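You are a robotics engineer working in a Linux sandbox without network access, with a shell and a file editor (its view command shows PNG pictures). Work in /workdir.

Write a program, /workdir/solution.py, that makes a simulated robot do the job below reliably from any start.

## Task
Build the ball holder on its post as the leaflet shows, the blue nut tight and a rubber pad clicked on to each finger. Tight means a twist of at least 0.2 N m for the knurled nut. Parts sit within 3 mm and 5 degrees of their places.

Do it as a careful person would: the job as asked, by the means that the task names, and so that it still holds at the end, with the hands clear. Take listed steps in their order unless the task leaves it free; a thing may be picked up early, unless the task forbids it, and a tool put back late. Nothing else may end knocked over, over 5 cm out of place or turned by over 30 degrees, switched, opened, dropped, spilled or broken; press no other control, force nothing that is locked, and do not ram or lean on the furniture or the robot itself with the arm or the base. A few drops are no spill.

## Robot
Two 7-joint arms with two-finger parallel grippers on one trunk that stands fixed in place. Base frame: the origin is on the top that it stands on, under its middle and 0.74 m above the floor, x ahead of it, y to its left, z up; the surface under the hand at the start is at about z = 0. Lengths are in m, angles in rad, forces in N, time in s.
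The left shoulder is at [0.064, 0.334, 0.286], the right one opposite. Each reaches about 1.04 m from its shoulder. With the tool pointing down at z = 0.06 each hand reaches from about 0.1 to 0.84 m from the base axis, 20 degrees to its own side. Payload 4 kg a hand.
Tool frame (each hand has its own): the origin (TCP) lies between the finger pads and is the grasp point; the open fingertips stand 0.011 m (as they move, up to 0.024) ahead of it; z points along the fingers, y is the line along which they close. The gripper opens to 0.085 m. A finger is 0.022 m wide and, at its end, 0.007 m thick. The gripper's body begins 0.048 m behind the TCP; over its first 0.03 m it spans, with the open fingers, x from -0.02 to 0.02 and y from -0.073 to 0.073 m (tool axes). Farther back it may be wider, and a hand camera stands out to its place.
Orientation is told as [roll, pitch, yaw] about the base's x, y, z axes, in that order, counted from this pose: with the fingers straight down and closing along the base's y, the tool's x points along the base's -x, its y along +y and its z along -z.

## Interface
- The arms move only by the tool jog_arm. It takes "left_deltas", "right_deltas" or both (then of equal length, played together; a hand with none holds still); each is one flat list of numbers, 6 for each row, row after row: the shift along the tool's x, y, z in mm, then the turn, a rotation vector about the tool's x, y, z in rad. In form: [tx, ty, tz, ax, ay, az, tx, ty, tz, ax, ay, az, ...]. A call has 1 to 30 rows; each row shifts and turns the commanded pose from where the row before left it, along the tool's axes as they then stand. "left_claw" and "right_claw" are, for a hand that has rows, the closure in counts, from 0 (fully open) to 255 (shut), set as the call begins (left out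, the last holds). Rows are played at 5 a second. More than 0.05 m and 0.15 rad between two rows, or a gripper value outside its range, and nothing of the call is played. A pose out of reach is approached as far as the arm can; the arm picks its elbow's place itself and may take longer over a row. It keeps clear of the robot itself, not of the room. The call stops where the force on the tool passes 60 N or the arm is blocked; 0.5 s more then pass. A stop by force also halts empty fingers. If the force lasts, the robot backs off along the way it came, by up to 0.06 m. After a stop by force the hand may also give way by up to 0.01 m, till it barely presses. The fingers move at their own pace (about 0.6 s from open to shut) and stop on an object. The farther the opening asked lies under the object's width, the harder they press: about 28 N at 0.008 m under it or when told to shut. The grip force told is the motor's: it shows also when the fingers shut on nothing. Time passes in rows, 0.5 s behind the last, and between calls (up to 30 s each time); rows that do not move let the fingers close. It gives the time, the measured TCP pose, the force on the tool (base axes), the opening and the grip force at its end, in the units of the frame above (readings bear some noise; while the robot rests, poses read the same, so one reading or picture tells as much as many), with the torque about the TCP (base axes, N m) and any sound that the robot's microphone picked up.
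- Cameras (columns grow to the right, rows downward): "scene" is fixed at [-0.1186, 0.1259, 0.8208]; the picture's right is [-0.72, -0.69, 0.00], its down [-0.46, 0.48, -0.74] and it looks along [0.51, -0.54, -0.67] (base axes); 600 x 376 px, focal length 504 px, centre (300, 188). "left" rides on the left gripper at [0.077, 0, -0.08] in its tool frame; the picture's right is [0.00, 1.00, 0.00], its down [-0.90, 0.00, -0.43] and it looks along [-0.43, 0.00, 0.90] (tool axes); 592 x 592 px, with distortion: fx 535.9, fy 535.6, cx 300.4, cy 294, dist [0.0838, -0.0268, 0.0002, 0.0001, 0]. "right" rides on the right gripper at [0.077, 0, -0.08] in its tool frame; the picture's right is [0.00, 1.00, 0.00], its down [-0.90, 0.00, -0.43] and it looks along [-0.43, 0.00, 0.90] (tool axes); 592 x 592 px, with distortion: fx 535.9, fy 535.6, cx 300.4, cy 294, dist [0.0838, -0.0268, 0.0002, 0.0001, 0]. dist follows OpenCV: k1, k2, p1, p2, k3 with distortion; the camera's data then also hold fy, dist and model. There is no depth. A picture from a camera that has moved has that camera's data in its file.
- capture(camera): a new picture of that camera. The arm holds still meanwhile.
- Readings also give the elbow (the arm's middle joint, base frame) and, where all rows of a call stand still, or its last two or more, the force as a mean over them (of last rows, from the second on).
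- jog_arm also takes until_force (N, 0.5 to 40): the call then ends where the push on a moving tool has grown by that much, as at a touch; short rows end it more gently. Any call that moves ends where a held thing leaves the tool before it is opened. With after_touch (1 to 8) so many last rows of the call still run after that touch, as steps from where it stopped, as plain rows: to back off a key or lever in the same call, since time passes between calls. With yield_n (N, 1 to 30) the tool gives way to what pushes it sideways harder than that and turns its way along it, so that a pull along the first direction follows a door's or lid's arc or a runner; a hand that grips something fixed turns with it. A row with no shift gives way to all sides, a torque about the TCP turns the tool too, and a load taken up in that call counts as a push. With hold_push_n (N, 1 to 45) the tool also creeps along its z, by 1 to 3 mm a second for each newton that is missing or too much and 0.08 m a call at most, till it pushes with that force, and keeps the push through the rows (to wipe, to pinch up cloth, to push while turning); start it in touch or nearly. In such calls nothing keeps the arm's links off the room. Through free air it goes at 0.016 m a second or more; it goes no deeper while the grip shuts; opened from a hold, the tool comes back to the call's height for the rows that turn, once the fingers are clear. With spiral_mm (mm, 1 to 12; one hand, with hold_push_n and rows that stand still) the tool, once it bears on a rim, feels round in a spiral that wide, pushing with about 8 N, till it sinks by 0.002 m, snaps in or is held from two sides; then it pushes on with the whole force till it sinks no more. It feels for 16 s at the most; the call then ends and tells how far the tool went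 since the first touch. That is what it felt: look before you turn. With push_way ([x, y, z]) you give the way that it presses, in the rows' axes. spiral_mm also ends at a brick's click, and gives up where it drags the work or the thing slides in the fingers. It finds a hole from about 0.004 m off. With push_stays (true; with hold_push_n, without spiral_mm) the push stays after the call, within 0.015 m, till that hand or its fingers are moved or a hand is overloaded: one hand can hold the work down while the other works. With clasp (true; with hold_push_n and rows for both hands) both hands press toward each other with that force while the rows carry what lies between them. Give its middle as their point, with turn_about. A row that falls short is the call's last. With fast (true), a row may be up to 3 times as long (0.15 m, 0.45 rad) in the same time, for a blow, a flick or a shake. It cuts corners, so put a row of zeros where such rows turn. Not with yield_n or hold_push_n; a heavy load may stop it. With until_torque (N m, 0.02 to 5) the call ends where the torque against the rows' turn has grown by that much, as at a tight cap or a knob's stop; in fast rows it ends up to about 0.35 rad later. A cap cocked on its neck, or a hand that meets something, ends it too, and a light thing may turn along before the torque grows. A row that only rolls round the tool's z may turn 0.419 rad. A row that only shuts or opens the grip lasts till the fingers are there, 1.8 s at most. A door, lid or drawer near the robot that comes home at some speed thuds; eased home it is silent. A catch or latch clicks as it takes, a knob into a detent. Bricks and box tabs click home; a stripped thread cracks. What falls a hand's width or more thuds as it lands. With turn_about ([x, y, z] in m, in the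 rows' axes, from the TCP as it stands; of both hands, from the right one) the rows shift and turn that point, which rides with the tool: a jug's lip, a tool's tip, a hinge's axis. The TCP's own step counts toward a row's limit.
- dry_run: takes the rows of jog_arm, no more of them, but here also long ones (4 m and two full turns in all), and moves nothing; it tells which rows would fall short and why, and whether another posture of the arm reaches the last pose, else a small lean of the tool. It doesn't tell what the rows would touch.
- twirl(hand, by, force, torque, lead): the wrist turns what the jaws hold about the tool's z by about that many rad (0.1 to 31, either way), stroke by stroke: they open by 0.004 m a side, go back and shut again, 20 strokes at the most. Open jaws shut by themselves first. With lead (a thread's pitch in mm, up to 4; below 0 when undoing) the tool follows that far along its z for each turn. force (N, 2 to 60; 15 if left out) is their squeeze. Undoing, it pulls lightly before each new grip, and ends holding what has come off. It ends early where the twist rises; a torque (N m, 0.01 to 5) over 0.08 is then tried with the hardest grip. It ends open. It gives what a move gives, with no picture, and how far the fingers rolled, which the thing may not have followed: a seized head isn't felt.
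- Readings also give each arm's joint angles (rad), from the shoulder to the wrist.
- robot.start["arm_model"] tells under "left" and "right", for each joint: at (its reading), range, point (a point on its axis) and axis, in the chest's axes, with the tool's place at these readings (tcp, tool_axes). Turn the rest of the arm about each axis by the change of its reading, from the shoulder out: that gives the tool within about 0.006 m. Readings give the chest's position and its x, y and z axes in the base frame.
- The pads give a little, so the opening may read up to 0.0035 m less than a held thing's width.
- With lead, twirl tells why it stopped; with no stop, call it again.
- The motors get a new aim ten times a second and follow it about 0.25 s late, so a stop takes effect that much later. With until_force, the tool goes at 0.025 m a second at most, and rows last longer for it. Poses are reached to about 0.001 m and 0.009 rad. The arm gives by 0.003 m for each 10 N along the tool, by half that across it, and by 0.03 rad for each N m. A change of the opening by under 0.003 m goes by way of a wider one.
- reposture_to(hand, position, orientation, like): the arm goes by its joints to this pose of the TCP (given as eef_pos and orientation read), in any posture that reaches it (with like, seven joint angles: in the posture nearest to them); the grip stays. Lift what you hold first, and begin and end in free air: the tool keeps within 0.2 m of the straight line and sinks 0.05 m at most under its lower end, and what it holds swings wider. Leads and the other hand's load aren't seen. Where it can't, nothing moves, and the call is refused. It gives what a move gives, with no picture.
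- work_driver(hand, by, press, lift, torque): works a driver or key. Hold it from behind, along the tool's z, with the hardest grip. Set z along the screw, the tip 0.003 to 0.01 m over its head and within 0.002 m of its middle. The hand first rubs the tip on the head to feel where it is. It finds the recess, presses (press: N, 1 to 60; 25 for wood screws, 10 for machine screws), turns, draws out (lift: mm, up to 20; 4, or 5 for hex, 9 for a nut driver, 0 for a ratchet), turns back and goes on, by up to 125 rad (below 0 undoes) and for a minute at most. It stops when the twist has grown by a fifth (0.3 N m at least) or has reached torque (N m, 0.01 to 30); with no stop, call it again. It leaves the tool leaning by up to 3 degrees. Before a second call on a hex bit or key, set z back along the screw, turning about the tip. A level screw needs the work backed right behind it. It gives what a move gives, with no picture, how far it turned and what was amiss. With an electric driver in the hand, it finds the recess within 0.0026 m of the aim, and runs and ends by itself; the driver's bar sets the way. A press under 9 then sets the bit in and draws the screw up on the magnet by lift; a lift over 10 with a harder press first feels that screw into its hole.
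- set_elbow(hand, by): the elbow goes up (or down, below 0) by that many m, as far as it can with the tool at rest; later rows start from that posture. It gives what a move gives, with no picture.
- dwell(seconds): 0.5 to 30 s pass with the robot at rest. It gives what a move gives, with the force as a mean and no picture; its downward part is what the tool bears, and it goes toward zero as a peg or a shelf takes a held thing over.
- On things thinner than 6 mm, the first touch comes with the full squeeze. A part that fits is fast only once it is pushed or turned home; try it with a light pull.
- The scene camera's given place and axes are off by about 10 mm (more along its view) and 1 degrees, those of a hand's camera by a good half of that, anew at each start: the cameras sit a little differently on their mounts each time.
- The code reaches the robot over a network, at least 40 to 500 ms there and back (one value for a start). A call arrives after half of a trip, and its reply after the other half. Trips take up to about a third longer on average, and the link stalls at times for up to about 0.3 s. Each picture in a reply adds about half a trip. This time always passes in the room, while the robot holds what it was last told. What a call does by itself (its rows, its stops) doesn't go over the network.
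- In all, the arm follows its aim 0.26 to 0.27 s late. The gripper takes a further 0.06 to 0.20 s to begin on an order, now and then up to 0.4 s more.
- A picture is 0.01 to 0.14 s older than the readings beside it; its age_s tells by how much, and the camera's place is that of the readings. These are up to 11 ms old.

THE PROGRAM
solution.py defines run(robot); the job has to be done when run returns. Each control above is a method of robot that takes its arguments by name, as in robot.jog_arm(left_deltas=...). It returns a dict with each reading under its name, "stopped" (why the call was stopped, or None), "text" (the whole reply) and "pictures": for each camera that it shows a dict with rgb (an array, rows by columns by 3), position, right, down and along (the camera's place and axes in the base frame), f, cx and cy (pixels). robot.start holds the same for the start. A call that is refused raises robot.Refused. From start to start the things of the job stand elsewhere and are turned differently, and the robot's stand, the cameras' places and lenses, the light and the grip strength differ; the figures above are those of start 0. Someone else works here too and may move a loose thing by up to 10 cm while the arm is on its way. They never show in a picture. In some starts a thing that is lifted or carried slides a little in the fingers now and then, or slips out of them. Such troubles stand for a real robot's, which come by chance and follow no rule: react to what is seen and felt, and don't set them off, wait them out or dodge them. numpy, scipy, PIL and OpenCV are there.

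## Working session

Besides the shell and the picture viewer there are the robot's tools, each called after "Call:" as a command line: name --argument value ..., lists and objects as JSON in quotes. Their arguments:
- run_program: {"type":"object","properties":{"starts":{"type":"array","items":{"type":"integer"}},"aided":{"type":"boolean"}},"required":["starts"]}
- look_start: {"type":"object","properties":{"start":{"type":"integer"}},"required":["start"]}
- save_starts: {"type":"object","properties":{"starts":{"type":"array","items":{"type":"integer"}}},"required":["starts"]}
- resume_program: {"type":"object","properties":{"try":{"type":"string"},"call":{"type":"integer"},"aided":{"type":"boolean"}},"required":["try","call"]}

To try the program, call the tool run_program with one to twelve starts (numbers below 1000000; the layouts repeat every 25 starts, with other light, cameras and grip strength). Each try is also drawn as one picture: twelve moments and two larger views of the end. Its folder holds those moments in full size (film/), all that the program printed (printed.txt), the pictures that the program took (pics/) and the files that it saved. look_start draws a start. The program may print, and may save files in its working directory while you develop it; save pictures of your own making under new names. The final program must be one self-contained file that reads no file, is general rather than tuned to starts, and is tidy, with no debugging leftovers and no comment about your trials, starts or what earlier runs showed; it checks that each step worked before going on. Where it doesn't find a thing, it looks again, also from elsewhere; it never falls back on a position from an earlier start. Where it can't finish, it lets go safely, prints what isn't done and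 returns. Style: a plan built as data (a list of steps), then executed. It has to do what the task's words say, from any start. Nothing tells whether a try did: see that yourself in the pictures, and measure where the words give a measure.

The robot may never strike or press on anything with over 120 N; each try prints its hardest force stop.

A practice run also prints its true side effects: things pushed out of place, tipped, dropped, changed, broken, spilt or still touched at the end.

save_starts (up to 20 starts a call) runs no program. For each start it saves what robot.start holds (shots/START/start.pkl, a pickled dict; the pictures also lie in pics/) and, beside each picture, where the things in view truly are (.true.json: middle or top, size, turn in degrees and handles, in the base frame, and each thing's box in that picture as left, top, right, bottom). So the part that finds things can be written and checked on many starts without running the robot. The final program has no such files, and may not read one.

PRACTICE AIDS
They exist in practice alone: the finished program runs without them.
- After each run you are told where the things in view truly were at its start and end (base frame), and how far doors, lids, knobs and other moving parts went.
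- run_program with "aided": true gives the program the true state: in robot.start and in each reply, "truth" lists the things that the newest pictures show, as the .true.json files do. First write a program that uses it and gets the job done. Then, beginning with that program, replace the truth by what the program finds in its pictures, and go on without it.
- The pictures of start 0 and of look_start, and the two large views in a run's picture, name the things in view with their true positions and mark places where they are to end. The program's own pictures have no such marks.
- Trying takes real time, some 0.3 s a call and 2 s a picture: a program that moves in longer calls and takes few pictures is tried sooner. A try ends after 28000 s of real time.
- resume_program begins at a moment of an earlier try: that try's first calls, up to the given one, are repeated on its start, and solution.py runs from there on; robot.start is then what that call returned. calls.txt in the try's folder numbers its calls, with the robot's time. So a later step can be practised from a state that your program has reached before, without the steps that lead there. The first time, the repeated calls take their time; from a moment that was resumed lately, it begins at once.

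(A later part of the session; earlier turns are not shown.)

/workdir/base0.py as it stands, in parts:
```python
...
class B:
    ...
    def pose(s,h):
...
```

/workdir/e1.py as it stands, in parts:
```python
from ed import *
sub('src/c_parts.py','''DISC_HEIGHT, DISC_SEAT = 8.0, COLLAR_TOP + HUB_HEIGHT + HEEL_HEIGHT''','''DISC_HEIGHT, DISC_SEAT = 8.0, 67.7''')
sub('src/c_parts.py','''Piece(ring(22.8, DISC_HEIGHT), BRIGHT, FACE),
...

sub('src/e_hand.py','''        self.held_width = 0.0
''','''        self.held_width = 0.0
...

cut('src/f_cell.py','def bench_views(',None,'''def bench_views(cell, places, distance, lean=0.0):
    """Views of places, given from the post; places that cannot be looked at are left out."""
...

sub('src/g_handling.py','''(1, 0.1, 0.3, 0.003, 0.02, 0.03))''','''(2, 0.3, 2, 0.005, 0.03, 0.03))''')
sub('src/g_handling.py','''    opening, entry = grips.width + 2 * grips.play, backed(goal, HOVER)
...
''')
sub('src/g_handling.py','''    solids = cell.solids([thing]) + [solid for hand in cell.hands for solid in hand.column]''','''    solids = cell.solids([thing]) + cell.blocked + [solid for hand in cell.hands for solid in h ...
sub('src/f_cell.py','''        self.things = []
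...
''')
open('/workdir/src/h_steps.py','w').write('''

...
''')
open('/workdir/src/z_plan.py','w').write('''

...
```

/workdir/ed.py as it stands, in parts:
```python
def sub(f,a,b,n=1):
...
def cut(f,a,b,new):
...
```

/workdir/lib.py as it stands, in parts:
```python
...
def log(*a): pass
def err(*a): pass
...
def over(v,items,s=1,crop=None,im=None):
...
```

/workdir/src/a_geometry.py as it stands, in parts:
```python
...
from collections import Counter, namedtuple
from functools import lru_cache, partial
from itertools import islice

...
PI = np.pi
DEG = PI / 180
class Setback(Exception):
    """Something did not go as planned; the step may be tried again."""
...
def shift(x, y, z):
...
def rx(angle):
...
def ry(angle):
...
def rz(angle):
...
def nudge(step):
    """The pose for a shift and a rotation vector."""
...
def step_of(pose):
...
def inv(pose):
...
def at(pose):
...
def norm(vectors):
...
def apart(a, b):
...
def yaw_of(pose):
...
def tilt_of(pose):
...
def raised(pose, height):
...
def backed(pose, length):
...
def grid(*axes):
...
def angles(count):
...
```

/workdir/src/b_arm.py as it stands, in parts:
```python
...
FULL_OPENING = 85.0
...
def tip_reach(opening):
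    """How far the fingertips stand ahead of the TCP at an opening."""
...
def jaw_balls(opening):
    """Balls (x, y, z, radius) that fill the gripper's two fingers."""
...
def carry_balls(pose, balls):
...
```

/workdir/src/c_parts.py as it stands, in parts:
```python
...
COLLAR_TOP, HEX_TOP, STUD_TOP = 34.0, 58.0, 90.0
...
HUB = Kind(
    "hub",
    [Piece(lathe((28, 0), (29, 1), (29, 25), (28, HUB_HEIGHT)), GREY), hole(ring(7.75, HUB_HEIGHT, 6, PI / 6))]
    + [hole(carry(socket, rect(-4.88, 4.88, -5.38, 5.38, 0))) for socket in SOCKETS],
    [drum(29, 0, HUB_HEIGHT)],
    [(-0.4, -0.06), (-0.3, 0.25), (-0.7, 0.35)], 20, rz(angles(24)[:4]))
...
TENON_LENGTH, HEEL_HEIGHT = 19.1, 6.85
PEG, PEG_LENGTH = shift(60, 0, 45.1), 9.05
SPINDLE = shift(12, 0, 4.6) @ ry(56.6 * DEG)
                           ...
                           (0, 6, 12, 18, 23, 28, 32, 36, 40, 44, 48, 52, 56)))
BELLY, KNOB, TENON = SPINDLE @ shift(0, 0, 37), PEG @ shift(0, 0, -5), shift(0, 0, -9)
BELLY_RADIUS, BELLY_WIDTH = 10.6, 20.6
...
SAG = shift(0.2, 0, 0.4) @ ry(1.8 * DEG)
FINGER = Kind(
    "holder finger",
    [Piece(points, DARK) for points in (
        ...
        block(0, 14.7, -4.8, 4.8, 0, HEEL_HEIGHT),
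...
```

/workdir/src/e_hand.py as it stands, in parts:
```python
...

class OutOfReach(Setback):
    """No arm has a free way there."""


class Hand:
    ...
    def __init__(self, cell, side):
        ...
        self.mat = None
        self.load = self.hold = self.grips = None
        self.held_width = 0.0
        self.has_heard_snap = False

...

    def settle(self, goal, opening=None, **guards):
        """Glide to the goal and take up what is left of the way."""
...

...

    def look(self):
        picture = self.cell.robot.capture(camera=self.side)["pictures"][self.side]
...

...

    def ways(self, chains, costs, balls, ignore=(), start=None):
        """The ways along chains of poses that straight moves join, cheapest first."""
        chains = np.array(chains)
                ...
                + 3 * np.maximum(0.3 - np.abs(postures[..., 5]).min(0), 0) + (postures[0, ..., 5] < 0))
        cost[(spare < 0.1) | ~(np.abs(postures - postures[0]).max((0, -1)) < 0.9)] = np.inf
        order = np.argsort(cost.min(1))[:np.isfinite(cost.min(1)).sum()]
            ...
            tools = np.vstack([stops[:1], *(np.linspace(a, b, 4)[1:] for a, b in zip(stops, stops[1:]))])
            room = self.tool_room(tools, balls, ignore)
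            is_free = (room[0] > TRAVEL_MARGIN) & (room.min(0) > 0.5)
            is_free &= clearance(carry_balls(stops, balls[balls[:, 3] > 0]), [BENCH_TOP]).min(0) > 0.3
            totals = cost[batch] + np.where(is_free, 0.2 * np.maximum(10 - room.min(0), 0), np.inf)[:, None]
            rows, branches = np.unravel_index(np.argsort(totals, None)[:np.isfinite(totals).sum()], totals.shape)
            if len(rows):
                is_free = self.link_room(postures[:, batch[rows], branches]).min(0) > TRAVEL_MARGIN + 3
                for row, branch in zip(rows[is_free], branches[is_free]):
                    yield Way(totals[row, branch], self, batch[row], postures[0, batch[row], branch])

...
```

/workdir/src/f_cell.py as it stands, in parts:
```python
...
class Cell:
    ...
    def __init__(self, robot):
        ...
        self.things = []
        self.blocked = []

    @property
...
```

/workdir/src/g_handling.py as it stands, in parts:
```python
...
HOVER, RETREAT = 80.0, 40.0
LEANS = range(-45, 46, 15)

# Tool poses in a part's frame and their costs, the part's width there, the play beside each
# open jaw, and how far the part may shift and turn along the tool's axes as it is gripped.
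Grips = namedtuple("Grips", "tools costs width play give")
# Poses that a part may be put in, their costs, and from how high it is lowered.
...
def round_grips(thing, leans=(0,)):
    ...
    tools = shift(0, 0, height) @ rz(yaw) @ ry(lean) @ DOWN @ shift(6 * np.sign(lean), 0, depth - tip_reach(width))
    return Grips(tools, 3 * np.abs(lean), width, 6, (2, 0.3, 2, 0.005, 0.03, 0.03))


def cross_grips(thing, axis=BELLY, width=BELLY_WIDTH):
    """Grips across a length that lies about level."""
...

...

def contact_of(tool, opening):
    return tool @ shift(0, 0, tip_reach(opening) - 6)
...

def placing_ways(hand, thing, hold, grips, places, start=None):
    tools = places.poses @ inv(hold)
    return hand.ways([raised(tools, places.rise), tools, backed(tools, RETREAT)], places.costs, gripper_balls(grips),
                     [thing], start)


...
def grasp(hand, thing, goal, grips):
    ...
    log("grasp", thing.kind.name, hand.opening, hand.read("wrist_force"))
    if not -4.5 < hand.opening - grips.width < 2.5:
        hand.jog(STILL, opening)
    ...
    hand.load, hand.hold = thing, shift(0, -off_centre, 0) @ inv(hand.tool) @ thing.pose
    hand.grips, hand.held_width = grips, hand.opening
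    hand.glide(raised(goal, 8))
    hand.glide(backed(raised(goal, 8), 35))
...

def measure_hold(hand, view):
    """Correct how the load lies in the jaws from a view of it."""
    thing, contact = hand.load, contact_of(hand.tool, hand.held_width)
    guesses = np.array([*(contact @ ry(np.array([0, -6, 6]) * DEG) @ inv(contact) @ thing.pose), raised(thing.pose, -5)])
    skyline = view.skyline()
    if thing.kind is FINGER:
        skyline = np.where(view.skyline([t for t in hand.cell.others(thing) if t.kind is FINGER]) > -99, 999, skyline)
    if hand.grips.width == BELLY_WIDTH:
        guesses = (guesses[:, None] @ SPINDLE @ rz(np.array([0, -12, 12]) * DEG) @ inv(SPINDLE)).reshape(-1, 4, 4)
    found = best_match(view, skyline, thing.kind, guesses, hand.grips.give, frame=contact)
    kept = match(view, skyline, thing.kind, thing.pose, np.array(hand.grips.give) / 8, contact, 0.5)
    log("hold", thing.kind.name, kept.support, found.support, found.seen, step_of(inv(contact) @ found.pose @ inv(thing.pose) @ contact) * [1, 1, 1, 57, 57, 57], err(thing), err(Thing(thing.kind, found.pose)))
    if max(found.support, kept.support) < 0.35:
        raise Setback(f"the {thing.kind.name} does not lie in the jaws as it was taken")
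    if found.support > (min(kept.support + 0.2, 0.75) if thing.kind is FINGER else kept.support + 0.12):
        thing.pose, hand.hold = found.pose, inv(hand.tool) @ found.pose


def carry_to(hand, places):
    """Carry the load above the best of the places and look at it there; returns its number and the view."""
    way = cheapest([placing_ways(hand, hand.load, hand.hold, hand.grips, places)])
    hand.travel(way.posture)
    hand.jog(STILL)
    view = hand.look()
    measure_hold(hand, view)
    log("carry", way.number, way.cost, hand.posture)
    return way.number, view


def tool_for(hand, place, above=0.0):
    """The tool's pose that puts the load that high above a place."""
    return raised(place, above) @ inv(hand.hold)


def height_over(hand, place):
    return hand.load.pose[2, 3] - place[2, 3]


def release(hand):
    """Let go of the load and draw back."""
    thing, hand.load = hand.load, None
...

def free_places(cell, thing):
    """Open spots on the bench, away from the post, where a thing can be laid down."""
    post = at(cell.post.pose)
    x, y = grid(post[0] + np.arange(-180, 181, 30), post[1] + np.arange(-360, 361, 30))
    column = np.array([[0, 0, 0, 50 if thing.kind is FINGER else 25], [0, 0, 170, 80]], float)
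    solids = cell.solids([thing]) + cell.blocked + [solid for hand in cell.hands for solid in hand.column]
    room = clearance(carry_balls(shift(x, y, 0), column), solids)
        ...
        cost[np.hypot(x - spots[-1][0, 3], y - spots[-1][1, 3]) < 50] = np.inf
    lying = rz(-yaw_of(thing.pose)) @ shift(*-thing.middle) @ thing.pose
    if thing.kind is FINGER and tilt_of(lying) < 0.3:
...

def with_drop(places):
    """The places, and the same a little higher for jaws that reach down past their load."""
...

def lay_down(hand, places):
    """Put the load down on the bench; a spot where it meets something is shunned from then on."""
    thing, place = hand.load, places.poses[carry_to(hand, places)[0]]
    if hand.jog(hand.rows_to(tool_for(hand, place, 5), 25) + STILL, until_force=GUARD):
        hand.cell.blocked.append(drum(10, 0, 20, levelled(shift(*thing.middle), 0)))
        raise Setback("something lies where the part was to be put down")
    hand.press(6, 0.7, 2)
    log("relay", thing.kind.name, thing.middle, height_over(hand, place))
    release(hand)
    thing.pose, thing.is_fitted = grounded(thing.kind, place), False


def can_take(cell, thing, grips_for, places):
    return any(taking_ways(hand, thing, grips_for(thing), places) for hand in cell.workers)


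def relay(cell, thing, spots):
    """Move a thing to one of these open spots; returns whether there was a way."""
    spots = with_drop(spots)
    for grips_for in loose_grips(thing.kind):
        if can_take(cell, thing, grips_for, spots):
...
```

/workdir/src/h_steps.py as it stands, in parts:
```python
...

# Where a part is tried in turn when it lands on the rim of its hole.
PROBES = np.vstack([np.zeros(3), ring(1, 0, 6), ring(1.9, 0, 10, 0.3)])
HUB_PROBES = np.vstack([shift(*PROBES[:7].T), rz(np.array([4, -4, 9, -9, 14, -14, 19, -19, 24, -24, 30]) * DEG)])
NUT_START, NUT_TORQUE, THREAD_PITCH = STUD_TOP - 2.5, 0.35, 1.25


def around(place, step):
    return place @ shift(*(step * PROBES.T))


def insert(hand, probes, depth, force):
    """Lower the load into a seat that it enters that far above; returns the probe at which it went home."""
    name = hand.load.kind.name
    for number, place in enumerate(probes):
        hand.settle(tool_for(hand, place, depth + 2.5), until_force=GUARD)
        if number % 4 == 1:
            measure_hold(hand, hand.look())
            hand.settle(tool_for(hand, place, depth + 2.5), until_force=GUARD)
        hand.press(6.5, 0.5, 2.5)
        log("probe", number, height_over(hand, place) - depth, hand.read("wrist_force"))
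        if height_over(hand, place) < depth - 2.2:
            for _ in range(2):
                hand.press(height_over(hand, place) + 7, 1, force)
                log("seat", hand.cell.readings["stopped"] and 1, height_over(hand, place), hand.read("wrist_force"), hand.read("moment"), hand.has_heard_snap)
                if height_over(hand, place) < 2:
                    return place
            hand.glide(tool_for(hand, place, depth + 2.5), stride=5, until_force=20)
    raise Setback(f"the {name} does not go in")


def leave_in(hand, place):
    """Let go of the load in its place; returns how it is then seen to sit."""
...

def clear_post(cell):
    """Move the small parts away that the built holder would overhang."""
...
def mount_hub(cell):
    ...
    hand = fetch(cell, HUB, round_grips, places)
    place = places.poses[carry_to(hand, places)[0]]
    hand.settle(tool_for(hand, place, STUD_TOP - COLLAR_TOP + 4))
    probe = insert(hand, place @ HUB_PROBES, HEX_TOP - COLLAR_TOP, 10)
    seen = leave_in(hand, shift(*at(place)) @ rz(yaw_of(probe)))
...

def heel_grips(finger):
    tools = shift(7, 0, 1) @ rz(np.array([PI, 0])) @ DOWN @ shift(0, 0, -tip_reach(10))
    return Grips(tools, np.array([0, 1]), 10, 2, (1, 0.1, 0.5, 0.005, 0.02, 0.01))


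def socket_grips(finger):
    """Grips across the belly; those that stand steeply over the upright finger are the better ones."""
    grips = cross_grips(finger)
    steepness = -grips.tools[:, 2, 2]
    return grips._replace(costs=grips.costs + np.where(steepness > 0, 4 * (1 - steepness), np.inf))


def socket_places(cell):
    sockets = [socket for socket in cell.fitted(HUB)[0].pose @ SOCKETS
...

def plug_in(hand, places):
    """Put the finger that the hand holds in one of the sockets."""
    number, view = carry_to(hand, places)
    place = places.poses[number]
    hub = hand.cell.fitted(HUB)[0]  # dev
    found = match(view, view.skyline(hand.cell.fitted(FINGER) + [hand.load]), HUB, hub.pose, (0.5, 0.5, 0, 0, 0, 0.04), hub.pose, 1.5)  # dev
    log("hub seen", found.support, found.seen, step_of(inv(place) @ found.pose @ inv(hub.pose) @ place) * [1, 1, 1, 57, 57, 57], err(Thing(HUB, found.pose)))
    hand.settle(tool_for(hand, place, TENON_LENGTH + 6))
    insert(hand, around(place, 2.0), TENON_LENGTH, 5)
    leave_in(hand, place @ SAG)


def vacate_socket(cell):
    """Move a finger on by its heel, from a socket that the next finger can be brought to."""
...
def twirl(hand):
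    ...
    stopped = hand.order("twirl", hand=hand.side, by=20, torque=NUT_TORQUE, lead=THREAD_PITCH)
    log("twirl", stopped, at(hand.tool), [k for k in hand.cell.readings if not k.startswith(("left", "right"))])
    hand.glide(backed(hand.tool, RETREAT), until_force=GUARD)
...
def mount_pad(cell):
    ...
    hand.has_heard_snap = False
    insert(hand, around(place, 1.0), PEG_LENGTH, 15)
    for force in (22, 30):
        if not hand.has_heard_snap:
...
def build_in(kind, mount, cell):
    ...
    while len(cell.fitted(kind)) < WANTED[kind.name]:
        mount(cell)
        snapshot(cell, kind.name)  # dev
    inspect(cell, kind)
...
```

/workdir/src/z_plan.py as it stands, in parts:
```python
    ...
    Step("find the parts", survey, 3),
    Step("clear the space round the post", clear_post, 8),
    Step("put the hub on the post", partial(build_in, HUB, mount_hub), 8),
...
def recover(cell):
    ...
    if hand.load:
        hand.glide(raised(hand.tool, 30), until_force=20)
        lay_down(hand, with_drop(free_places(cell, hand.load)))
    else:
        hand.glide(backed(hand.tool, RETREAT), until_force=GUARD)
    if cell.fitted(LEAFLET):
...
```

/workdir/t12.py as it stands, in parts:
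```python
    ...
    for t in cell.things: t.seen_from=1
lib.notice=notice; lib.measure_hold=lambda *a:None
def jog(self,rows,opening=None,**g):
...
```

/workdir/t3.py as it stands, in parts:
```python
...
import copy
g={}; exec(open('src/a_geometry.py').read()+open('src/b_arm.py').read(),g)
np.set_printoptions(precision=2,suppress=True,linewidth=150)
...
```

```bash
cd /workdir
cat > e3.py <<'E'
from ed import *
# hand
cut('src/e_hand.py','    def settle(','    def look(','''    def settle(self, goal, **guards):
        """Glide to the goal and take up what is left of the way; short moves overshoot."""
        self.glide(goal, **guards)
        if apart(self.tool, goal) > 0.7:
            self.glide(self.tool @ nudge(0.6 * step_of(inv(self.tool) @ goal)), **guards)

    def press(self, depth, stride, force):
        """Go down by that much, or till something bears the tool with that force."""
        self.jog(self.rows_to(raised(self.tool, -depth), stride), until_force=force)

    def feel_round(self, radius, force):
        """Slide the load round on the rim that it bears on till it sinks, and push it on down."""
        self.jog(3 * STILL, hold_push_n=force, push_way=(-self.tool[2, :3]).tolist(), spiral_mm=radius)

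''')
sub('src/e_hand.py','''        self.load = self.hold = self.grips = None
''','''        self.load = self.hold = self.grips = self.taken_from = None
''')
sub('src/e_hand.py','''    def ways(self, chains, costs, balls, ignore=(), start=None):
        """The ways along chains of poses that straight moves join, cheapest first."""''','''    def ways(self, chains, costs, balls, ignore=(), start=None, ease=0.0):
        """The ways along chains of poses that straight moves join, cheapest first; ease lessens the margins."""''')
sub('src/e_hand.py','''        cost[(spare < 0.1) | ~(np.abs(postures - postures[0]).max((0, -1)) < 0.9)] = np.inf''',
'''        cost[(spare < 0.1 - 0.03 * ease) | ~(np.abs(postures - postures[0]).max((0, -1)) < 0.9 + 0.1 * ease)] = np.inf''')
sub('src/e_hand.py','''            room = self.tool_room(tools, balls, ignore)
''','''            room = self.tool_room(tools, balls, ignore) + ease
''')
sub('src/e_hand.py''','''[BENCH_TOP]).min(0) > 0.3
''','''[BENCH_TOP]).min(0) > 0.3 - ease
''')
sub('src/e_hand.py','''.min(0) > TRAVEL_MARGIN + 3
''','''.min(0) > TRAVEL_MARGIN + 3 - 3 * ease
''')
# parts
sub('src/c_parts.py','''BELLY, KNOB, TENON = SPINDLE @ shift(0, 0, 37), PEG @ shift(0, 0, -5), shift(0, 0, -9)''','''BELLY, TENON = SPINDLE @ shift(0, 0, 37), shift(0, 0, -9)''')
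# handling
sub('src/g_handling.py','''# Tool poses in a part's frame and their costs, the part's width there, the play beside each
# open jaw, and how far the part may shift and turn along the tool's axes as it is gripped.
Grips = namedtuple("Grips", "tools costs width play give")''','''# Tool poses in a part's frame and their costs, the part's width there, and the play beside each open jaw.
Grips = namedtuple("Grips", "tools costs width play")''')
sub('src/g_handling.py',''', width, 6, (2, 0.3, 2, 0.005, 0.03, 0.03))''',''', width, 6)''')
cut('src/g_handling.py','def cross_grips(','def contact_of(','''def cross_grips(thing, axis=BELLY, width=BELLY_WIDTH, offsets=(0,)):
    """Grips across a length that lies about level; offsets move the jaws along it."""
    up = (thing.pose @ axis)[2, :2]
    lean, roll, flip, offset = grid(np.array(LEANS) * DEG, np.array([-15, 0, 15]) * DEG, [0, PI], offsets)
    tools = (axis @ rz(np.arctan2(up[1], up[0]) + roll) @ ry(-PI / 2 - lean)
             @ shift((offset - 4 * np.sign(lean)).clip(-8, 8), 0, 5.5 - tip_reach(width)) @ rz(PI - flip))
    jaws = np.vstack([jaw_balls(width + 2), jaw_balls(width + 10)])
    short = (0.8 - clearance(carry_balls(thing.pose @ tools, jaws), [BENCH_TOP])).clip(0, 2.5)
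    tools = inv(thing.pose) @ raised(thing.pose @ tools, short)
    costs = 1.5 * np.abs(lean) + 1.5 * np.abs(roll) + 0.4 * flip + 0.3 * short + np.abs(offset) / 8
    return Grips(tools, np.where(clearance(carry_balls(tools, jaws), thing.kind.solids) > 0, costs, np.inf), width, 5)


def loose_grips(kind):
    """The ways of gripping a part that only has to be moved, the surest first."""
    if kind is not FINGER:
        return [partial(round_grips, leans=LEANS)]
    return [partial(cross_grips, axis=axis, width=width, offsets=(0, -8, 8))
            for axis, width in ((BELLY, BELLY_WIDTH), (TENON, 9.6), (PEG @ shift(0, 0, 4.5), 7.8))]


''')
sub('src/g_handling.py','''def placing_ways(hand, thing, hold, grips, places, start=None):''','''def placing_ways(hand, thing, hold, grips, places, start=None, ease=0.0):''')
sub('src/g_handling.py','''                     [thing], start)
''','''                     [thing], start, ease)
''')
sub('src/g_handling.py','''    if not -4.5 < hand.opening - grips.width < 2.5:''','''    if not -3.5 < hand.opening - grips.width < 2.5:''')
sub('src/g_handling.py','''    hand.grips, hand.held_width = grips, hand.opening
''','''    hand.grips, hand.held_width, hand.taken_from = grips, hand.opening, thing.pose
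''')
cut('src/g_handling.py','def measure_hold(','def tool_for(','''def measure_hold(hand, view):
    """Correct how the load lies in the jaws, if a view shows that it has slid, swung or rolled there."""
    thing, contact = hand.load, contact_of(hand.tool, hand.held_width)
    others = [t for t in hand.cell.others(thing) if t.kind is thing.kind]
    skyline = np.where(view.skyline(others) > -99, 999, view.skyline(hand.cell.fitted(HUB)))
    best = match(view, skyline, thing.kind, thing.pose, np.array(SLIDE) / 8, contact, 0.5)._replace(pose=thing.pose)
    if best.seen < 0.25:
        log("hold unseen", best.seen)
        return
    supports = [best.support]  # dev
    for swings, sinks in (([0, -6, 6], [0, 5]), ([0, -15, 15, -30, 30, -45, 45], [0, 8, 16])):
        swing, sink = grid(swings, sinks)
        guesses = raised(contact @ ry(swing * DEG) @ inv(contact) @ thing.pose, -sink)
        slid = best_match(view, skyline, thing.kind, guesses, SLIDE, frame=contact)
        supports.append(slid.support)  # dev
        if slid.seen > 0.25 and slid.support > best.support + (0.03 if thing.kind is FINGER else 0.12):
            best = slid
        if best.support > 0.5:
            break
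    if hand.grips.width == BELLY_WIDTH:
        guesses = best.pose @ SPINDLE @ rz(np.array([0, -12, 12]) * DEG) @ inv(SPINDLE)
        rolled = best_match(view, skyline, FINGER, guesses, (2, 0.3, 2, 0.1, 0.1, 0.1), 2, contact)
        supports.append(rolled.support)  # dev
        if rolled.support > min(max(best.support + 0.02, 0.85), best.support + 0.3):
            best = rolled
    log("hold", thing.kind.name, supports, best.seen, step_of(inv(contact) @ best.pose @ inv(thing.pose) @ contact) * [1, 1, 1, 57, 57, 57], err(Thing(thing.kind, best.pose)))
    if best.support < 0.3:
        raise Setback(f"the {thing.kind.name} does not lie in the jaws as it was taken")
    thing.pose, hand.hold = best.pose, inv(hand.tool) @ best.pose


def bring_over(hand, places):
    """Carry the load above the best of the places; returns its number."""
    way = cheapest([chain.from_iterable(placing_ways(hand, hand.load, hand.hold, hand.grips, places, ease=ease)
                                        for ease in (0, 1, 2))])
    hand.travel(way.posture)
    log("carry", way.number, way.cost, hand.posture)
    return way.number


def look_at_load(hand):
    hand.jog(STILL)
    view = hand.look()
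    measure_hold(hand, view)
    return view


''')
sub('src/g_handling.py','''LEANS = range(-45, 46, 15)
''','''LEANS = range(-45, 46, 15)
# How far a part may shift and turn between the jaws, along the tool's axes.
SLIDE = (2, 0.3, 2, 0.003, 0.1, 0.01)
''')
sub('src/a_geometry.py','from itertools import islice','from itertools import chain, islice')
sub('src/g_handling.py','''def free_places(cell, thing):
    """Open spots on the bench, away from the post, where a thing can be laid down."""
''','''def is_on_edge(finger_pose):
    """Whether a finger's plane stands upright, where it cannot be gripped firmly enough to be plugged in."""
    return abs(finger_pose[2, 1]) < 0.7


def ways_to_lie(kind, pose):
    """The poses in which to lay down a part that was taken in that pose; a finger on edge is tipped over."""
    if kind is not FINGER:
        return np.eye(4)[None]
    if is_on_edge(pose):
        return np.array([grounded(kind, rx(roll * DEG) @ ry(93 * DEG) @ inv(BELLY)) for roll in (-28, 28)])
    return (shift(10, 0, BELLY_RADIUS) @ ry(84.5 * DEG) @ rz(np.copysign(94 * DEG, pose[2, 1])) @ inv(BELLY))[None]


def free_places(cell, thing, taken_from=None):
    """Open spots on the bench, away from the post, where a thing can be laid down."""
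''')
cut('src/g_handling.py','''    lying = rz(-yaw_of(thing.pose))''','def with_drop(','''    lying = ways_to_lie(thing.kind, thing.pose if taken_from is None else taken_from)
    lying = (rz(angles(8))[:, None] @ lying).reshape(-1, 4, 4)
    return Places((np.array(spots)[:, None] @ lying).reshape(-1, 4, 4), np.repeat(costs, len(lying)), 40)


''')
cut('src/g_handling.py','def lay_down(','def can_take(','''def lay_down(hand, places):
    """Put the load down on the bench; if it lands on something, a second spot is tried."""
    thing = hand.load
    for is_last_try in (False, True):
        place = places.poses[bring_over(hand, places)]
        with suppress(Unrecognised):
            look_at_load(hand)
        if not hand.jog(hand.rows_to(tool_for(hand, place, 5), 25) + STILL, until_force=GUARD) or is_last_try:
            break
        hand.glide(raised(hand.tool, 30))
        places = places._replace(costs=np.where(apart(places.poses, place) < 90, 50, places.costs))
    hand.press(height_over(hand, place) + 20, 1, 2)
    log("relay", thing.kind.name, thing.middle, height_over(hand, place))
    release(hand)
    thing.pose, thing.is_fitted, thing.seen_from = grounded(thing.kind, place), False, np.inf
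    hand.glide(backed(hand.tool, HOVER - RETREAT), FULL_OPENING, until_force=GUARD)
    notice(hand.cell, hand.look(), 130)


''')
sub('src/g_handling.py','''        raise Setback(f"the {thing.kind.name} does not lie in''','''        raise Unrecognised(f"the {thing.kind.name} does not lie in''')
sub('src/e_hand.py','''class OutOfReach(''','''class Unrecognised(Setback):
    """The picture does not show the part as expected."""


class OutOfReach(''')
sub('src/a_geometry.py','from functools import','from contextlib import suppress\nfrom functools import')
sub('src/g_handling.py','''cell.solids([thing]) + cell.blocked + [''','''cell.solids([thing]) + [''')
sub('src/f_cell.py','''        self.blocked = []
''','')
# steps
cut('src/h_steps.py','# Where a part is tried in turn','def leave_in(','''NUT_START, NUT_TORQUE, THREAD_PITCH = STUD_TOP - 2.5, 0.35, 1.25


def insert(hand, places, depth, force, short=2.0):
    """Lower the load into a seat that it enters from that depth above, till it is less than short from home.

    The places are the ways that it is tried in turn; the one that worked is returned.
    """
    for place in places:
        hand.settle(tool_for(hand, place, depth + 3), until_force=GUARD)
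        hand.press(8, 0.6, 2.5)
        log("touch", height_over(hand, place) - depth)
        if height_over(hand, place) < depth - 3:
            hand.press(height_over(hand, place) + 7, 1, force)
            log("seat", height_over(hand, place), hand.has_heard_snap)
        if height_over(hand, place) > short:
            hand.feel_round(4, force)
            log("spiral", step_of(inv(place) @ hand.load.pose) * [1, 1, 1, 57, 57, 57], hand.has_heard_snap, (hand.cell.readings["stopped"] or "")[25:90])
        if height_over(hand, place) < short:
            return place
        hand.glide(raised(hand.tool, depth + 8 - height_over(hand, place)), stride=5, until_force=20)
        look_at_load(hand)
    raise Setback(f"the {hand.load.kind.name} does not go in")


''')
cut('src/h_steps.py','def clear_post(','def heel_grips(','''def tidy(cell):
    """Move the small parts away that the built holder would overhang, and tip over the fingers that lie on edge."""
    def untidy():
        return [thing for kind in (FINGER, DISC, NUT, PAD) for thing in cell.loose(kind)
                if norm((thing.middle - at(cell.post.pose))[:2]) < 140 or (kind is FINGER and is_on_edge(thing.pose))]

    for _ in range(20):
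        if not any(relay(cell, thing, free_places(cell, thing)) for thing in untidy()):
            break


def mount_hub(cell):
    places = Places(cell.post.pose @ shift(0, 0, COLLAR_TOP) @ rz(angles(6) + PI / 6), np.zeros(6), 75)
    hand = fetch(cell, HUB, round_grips, places)
    place = places.poses[bring_over(hand, places)]
    look_at_load(hand)
    hand.settle(tool_for(hand, place, STUD_TOP - COLLAR_TOP + 4))
    place = insert(hand, place @ rz(np.array([0, 4, -4, 0, 30]) * DEG), HEX_TOP - COLLAR_TOP, 10)
    seen = leave_in(hand, place)
    cell.fitted(HUB)[0].pose = shift(*at(place)) @ rz(yaw_of(seen))


''')
sub('src/h_steps.py',''', 10, 2, (1, 0.1, 0.5, 0.005, 0.02, 0.01))''',''', 10.4, 2)''')
cut('src/h_steps.py','def socket_grips(','def socket_places(','''def socket_grips(finger):
    """Grips across the belly that close along the finger's plane, so that a push on the tenon cannot swing it."""
    grips = cross_grips(finger)
    steepness, skew = -grips.tools[:, 2, 2], np.abs(grips.tools[:, 1, 1])
    return grips._replace(costs=grips.costs + np.where((steepness > 0) & (skew < 0.4), 2 - 2 * steepness + 4 * skew, np.inf))


''')
cut('src/h_steps.py','def plug_in(','def vacate_socket(','''def plug_in(hand, places):
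    """Put the finger that the hand holds in one of the sockets."""
    place = places.poses[bring_over(hand, places)]
    look_at_load(hand)
    log("skew", inv(hand.hold)[1, 1], "hub", err(hand.cell.fitted(HUB)[0]))
    insert(hand, place @ rz(np.array([0, 0, 2, -2]) * DEG), TENON_LENGTH, 5, 3.5)
    look_at_load(hand)
    if height_over(hand, place) > 6 or tilt_of(hand.load.pose) > 0.2:
        raise Setback("the finger has swung in the jaws")
    leave_in(hand, place @ SAG)


''')
sub('src/h_steps.py','''    place = places.poses[carry_to(hand, places)[0]]
    insert(hand, around(place, 0.9), STUD_TOP - DISC_SEAT, 10)
''','''    place = places.poses[bring_over(hand, places)]
    look_at_load(hand)
    insert(hand, [place] * 3, STUD_TOP - DISC_SEAT, 12)
''')
sub('src/h_steps.py','''    place = places.poses[carry_to(hand, places)[0]]
    insert(hand, around(place, 0.9), 3.4, 3)
''','''    place = places.poses[bring_over(hand, places)]
    look_at_load(hand)
    insert(hand, [place] * 3, 2.5, 3, 1.2)
''')
sub('src/h_steps.py','''    number, view = carry_to(hand, places)
    finger = bare[number // 12]
''','''    number = bring_over(hand, places)
    finger, view = bare[number // 12], look_at_load(hand)
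''')
sub('src/h_steps.py','''    insert(hand, around(place, 1.0), PEG_LENGTH, 15)
''','''    insert(hand, [place] * 3, PEG_LENGTH, 15, 4)
''')
sub('src/h_steps.py','''    log("twirl", stopped, at(hand.tool), [k for k in hand.cell.readings if not k.startswith(("left", "right"))])''','''    log("twirl", stopped, at(hand.tool))''')
sub('src/h_steps.py','''        mount(cell)
        snapshot''','''        tidy(cell)
        mount(cell)
        snapshot''')
sub('src/z_plan.py','''    Step("clear the space round the post", clear_post, 8),''','''    Step("clear the space round the post", tidy, 8),''')
sub('src/z_plan.py','''        hand.glide(raised(hand.tool, 30), until_force=20)
        lay_down(hand, with_drop(free_places(cell, hand.load)))
    else:
''','''        if hand.load.pose[2, 3] < 120:
            hand.glide(raised(hand.tool, 30), stride=5, until_force=20)
        lay_down(hand, with_drop(free_places(cell, hand.load, hand.taken_from)))
    else:
        hand.jog(STILL, hand.opening + 4)
''')
sub('t12.py','lib.measure_hold=lambda *a:None','lib.measure_hold=lambda *a:None; lib.look_at_load=lambda h:V()')
E
python e3.py; grep -n "carry_to\|KNOB\|\.give" src/*.py; cat > t24.py <<'E'
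from t11 import *
cell=world(5)
for f in cell.loose(FINGER)[:3]:
    print(f.pose[2,:3],[ (np.isfinite(g(f).costs).sum(),len(g(f).costs)) for g in [socket_grips]+loose_grips(FINGER)])
for p in ways_to_lie(FINGER,np.eye(4)): print(p[2],at(p@BELLY),[np.isfinite(g(Thing(FINGER,p)).costs).sum() for g in [socket_grips]+loose_grips(FINGER)])
print(grounded(FINGER,ry(37*DEG))[2], (ry(93*DEG)@inv(BELLY))[2])
E
python t24.py; timeout 500 python t12.py 5 0
```

```text
[ 0.22  0.94 -0.27] [(np.int64(10), 42), (np.int64(120), 126), (np.int64(36), 126), (np.int64(12), 126)]
[ 0.14  0.99 -0.  ] [(np.int64(20), 42), (np.int64(118), 126), (np.int64(34), 126), (np.int64(12), 126)]
[ 0.09  0.98 -0.19] [(np.int64(12), 42), (np.int64(118), 126), (np.int64(38), 126), (np.int64(12), 126)]
[-0.52 -0.47  0.71 17.12] [-0.   -0.   12.39] [np.int64(0), np.int64(126), np.int64(0), np.int64(12)]
[-0.52  0.47  0.71 17.12] [-0.    0.   12.39] [np.int64(0), np.int64(126), np.int64(0), np.int64(12)]
[-0.6   0.    0.8  17.25] [-0.59  0.    0.8   5.35]
FAIL put the six fingers in the hub Setback('no free way for the arm')
5 cpu 62 sim 346 r:ger20/16r:ger20/1r:nut27/0r:pad21/0r:pad21/0| r:hub58/29r:hub58/0>0 | r:ger20/4>80 r:ger20/39>69 l:ger20/17>72 l:ger20/23>78 l:ger20/27>65 r:ger20/15r:ger20/28>65 
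FAIL put the six fingers in the hub Setback('no socket can be reached')
0 cpu 347 sim 3458 r:ger7/76r:ger20/15r:ger20/15r:ger20/15r:ger20/15r:ger20/15r:ger20/15r:ger20/15r:ger20/15r:ger20/15r:ger20/15r:ger20/15r:ger20/15r:ger20/15r:ger20/15r:ger20/15r:ger20/15r:ger20/15r:ger20/15r:ger20/15| r:ger20/15r:ger20/15r:ger20/15r:ger20/15r:ger20/15r:ger20/15r:ger20/15r:ger20/15r:ger20/15r:ger20/15r:ger20/15r:ger20/15r:ger20/15r:ger20/15r:ger20/15r:ger20/15r:ger20/15r:ger20/15r:ger20/15r:ger20/15r:hub58/44r:hub58/0>0 | r:ger20/15r:ger20/15r:ger20/15r:ger20/15r:ger20/15r:ger20/15r:ger20/15r:ger20/15r:ger20/15r:ger20/15r:ger20/15r:ger20/15r:ger20/15r:ger20/15r:ger20/15r:ger20/15r:ger20/15r:ger20/15r:ger20/15r:ger20/15r:ger20/15>82 r:ger20/15r:ger20/15r:ger20/15r:ger20/15r:ger20/15r:ger20/15r:ger20/15r:ger20/15r:ger20/15r:ger20/15r:ger20/15r:ger20/15r:ger20/15r:ger20/15r:ger20/15r:ger20/15r:ger20/15r:ger20/15r:ger20/15r:ger20/15r:ger20/24>82 r:ger20/15r:ger20/15r:ger20/15r:ger20/15r:ger20/15r:ger20/15r:ger20/15r:ger20/15r:ger20/15r:ger20/15r:ger20/15r:ger20/15r:ger20/15r:ger20/15r:ger20/15r:ger20/15r:ger20/15r:ger20/15r:ger20/15r:ger20/15r:ger20/38>69 r:ger20/15r:ger20/15r:ger20/15r:ger20/15r:ger20/15r:ger20/15r:ger20/15r:ger20/15r:ger20/15r:ger20/15r:ger20/15r:ger20/15r:ger20/15r:ger20/15r:ger20/15r:ger20/15r:ger20/15r:ger20/15r:ger20/15r:ger20/15r:ger20/27>66 r:ger20/23r:ger20/23r:ger20/23r:ger20/23r:ger20/23r:ger20/23r:ger20/23r:ger20/23r:ger20/23r:ger20/23r:ger20/23r:ger20/23r:ger20/23r:ger20/23r:ger20/23r:ger20/23r:ger20/23r:ger20/23r:ger20/23r:ger20/23r:ger10/1>0 r:ger20/14r:ger20/28>65 r:ger20/15r:ger20/15r:ger20/15r:ger20/15r:ger20/15r:ger20/15r:ger20/15r:ger20/15r:ger20/15r:ger20/15r:ger20/15r:ger20/15r:ger20/15r:ger20/15r:ger20/15r:ger20/15r:ger20/15r:ger20/15r:ger20/15r:ger20/15
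```

```bash
cd /workdir; ls; wc -l *.py | tail -50
```

```text
FM.pkl
FS.pkl
L.sh
M8.pkl
P1.pkl
P2.pkl
P3.pkl
base0.py
build.py
cal1.py
cal2.py
cal3.py
cal4.py
col.py
det.py
dev.py
e1.py
e2.py
e3.py
ed.py
fake.py
fm.py
fm2.py
he0.pkl
kin_t.py
lib.py
mont.py
off.py
pics
rf.py
runs
shots
solution.py
src
start0
t1.py
t10.py
t11.py
t12.py
t13.py
t14.py
t15.py
t2.py
t20.py
t21.py
t22.py
t23.py
t24.py
t3.py
t4.py
t5.py
t6.py
t7.py
t8.py
t9.py
view
world0.pkl
world20.pkl
world21.pkl
world5.pkl
world7.pkl
world8.pkl
x1.py
x2.py
x_touch.py
zoom.py
    58 base0.py
     9 build.py
    20 cal1.py
    34 cal2.py
    23 cal3.py
    26 cal4.py
    21 col.py
    39 det.py
    72 dev.py
   389 e1.py
    28 e2.py
   289 e3.py
     6 ed.py
    12 fake.py
    15 fm.py
    60 fm2.py
    32 kin_t.py
    72 lib.py
    15 mont.py
   115 off.py
    43 rf.py
  1773 solution.py
    15 t1.py
    16 t10.py
    40 t11.py
    38 t12.py
    11 t13.py
     9 t14.py
     6 t15.py
    22 t2.py
    21 t20.py
     6 t21.py
    18 t22.py
    12 t23.py
     6 t24.py
    32 t3.py
    24 t4.py
    13 t5.py
    14 t6.py
    16 t7.py
     8 t8.py
    13 t9.py
    35 x1.py
    10 x2.py
    26 x_touch.py
     6 zoom.py
  3568 total
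```

```bash
cd /workdir; cat a_geometry.py b_arm.py c_parts.py
```

```text
cat: a_geometry.py: No such file or directory
cat: b_arm.py: No such file or directory
cat: c_parts.py: No such file or directory
```

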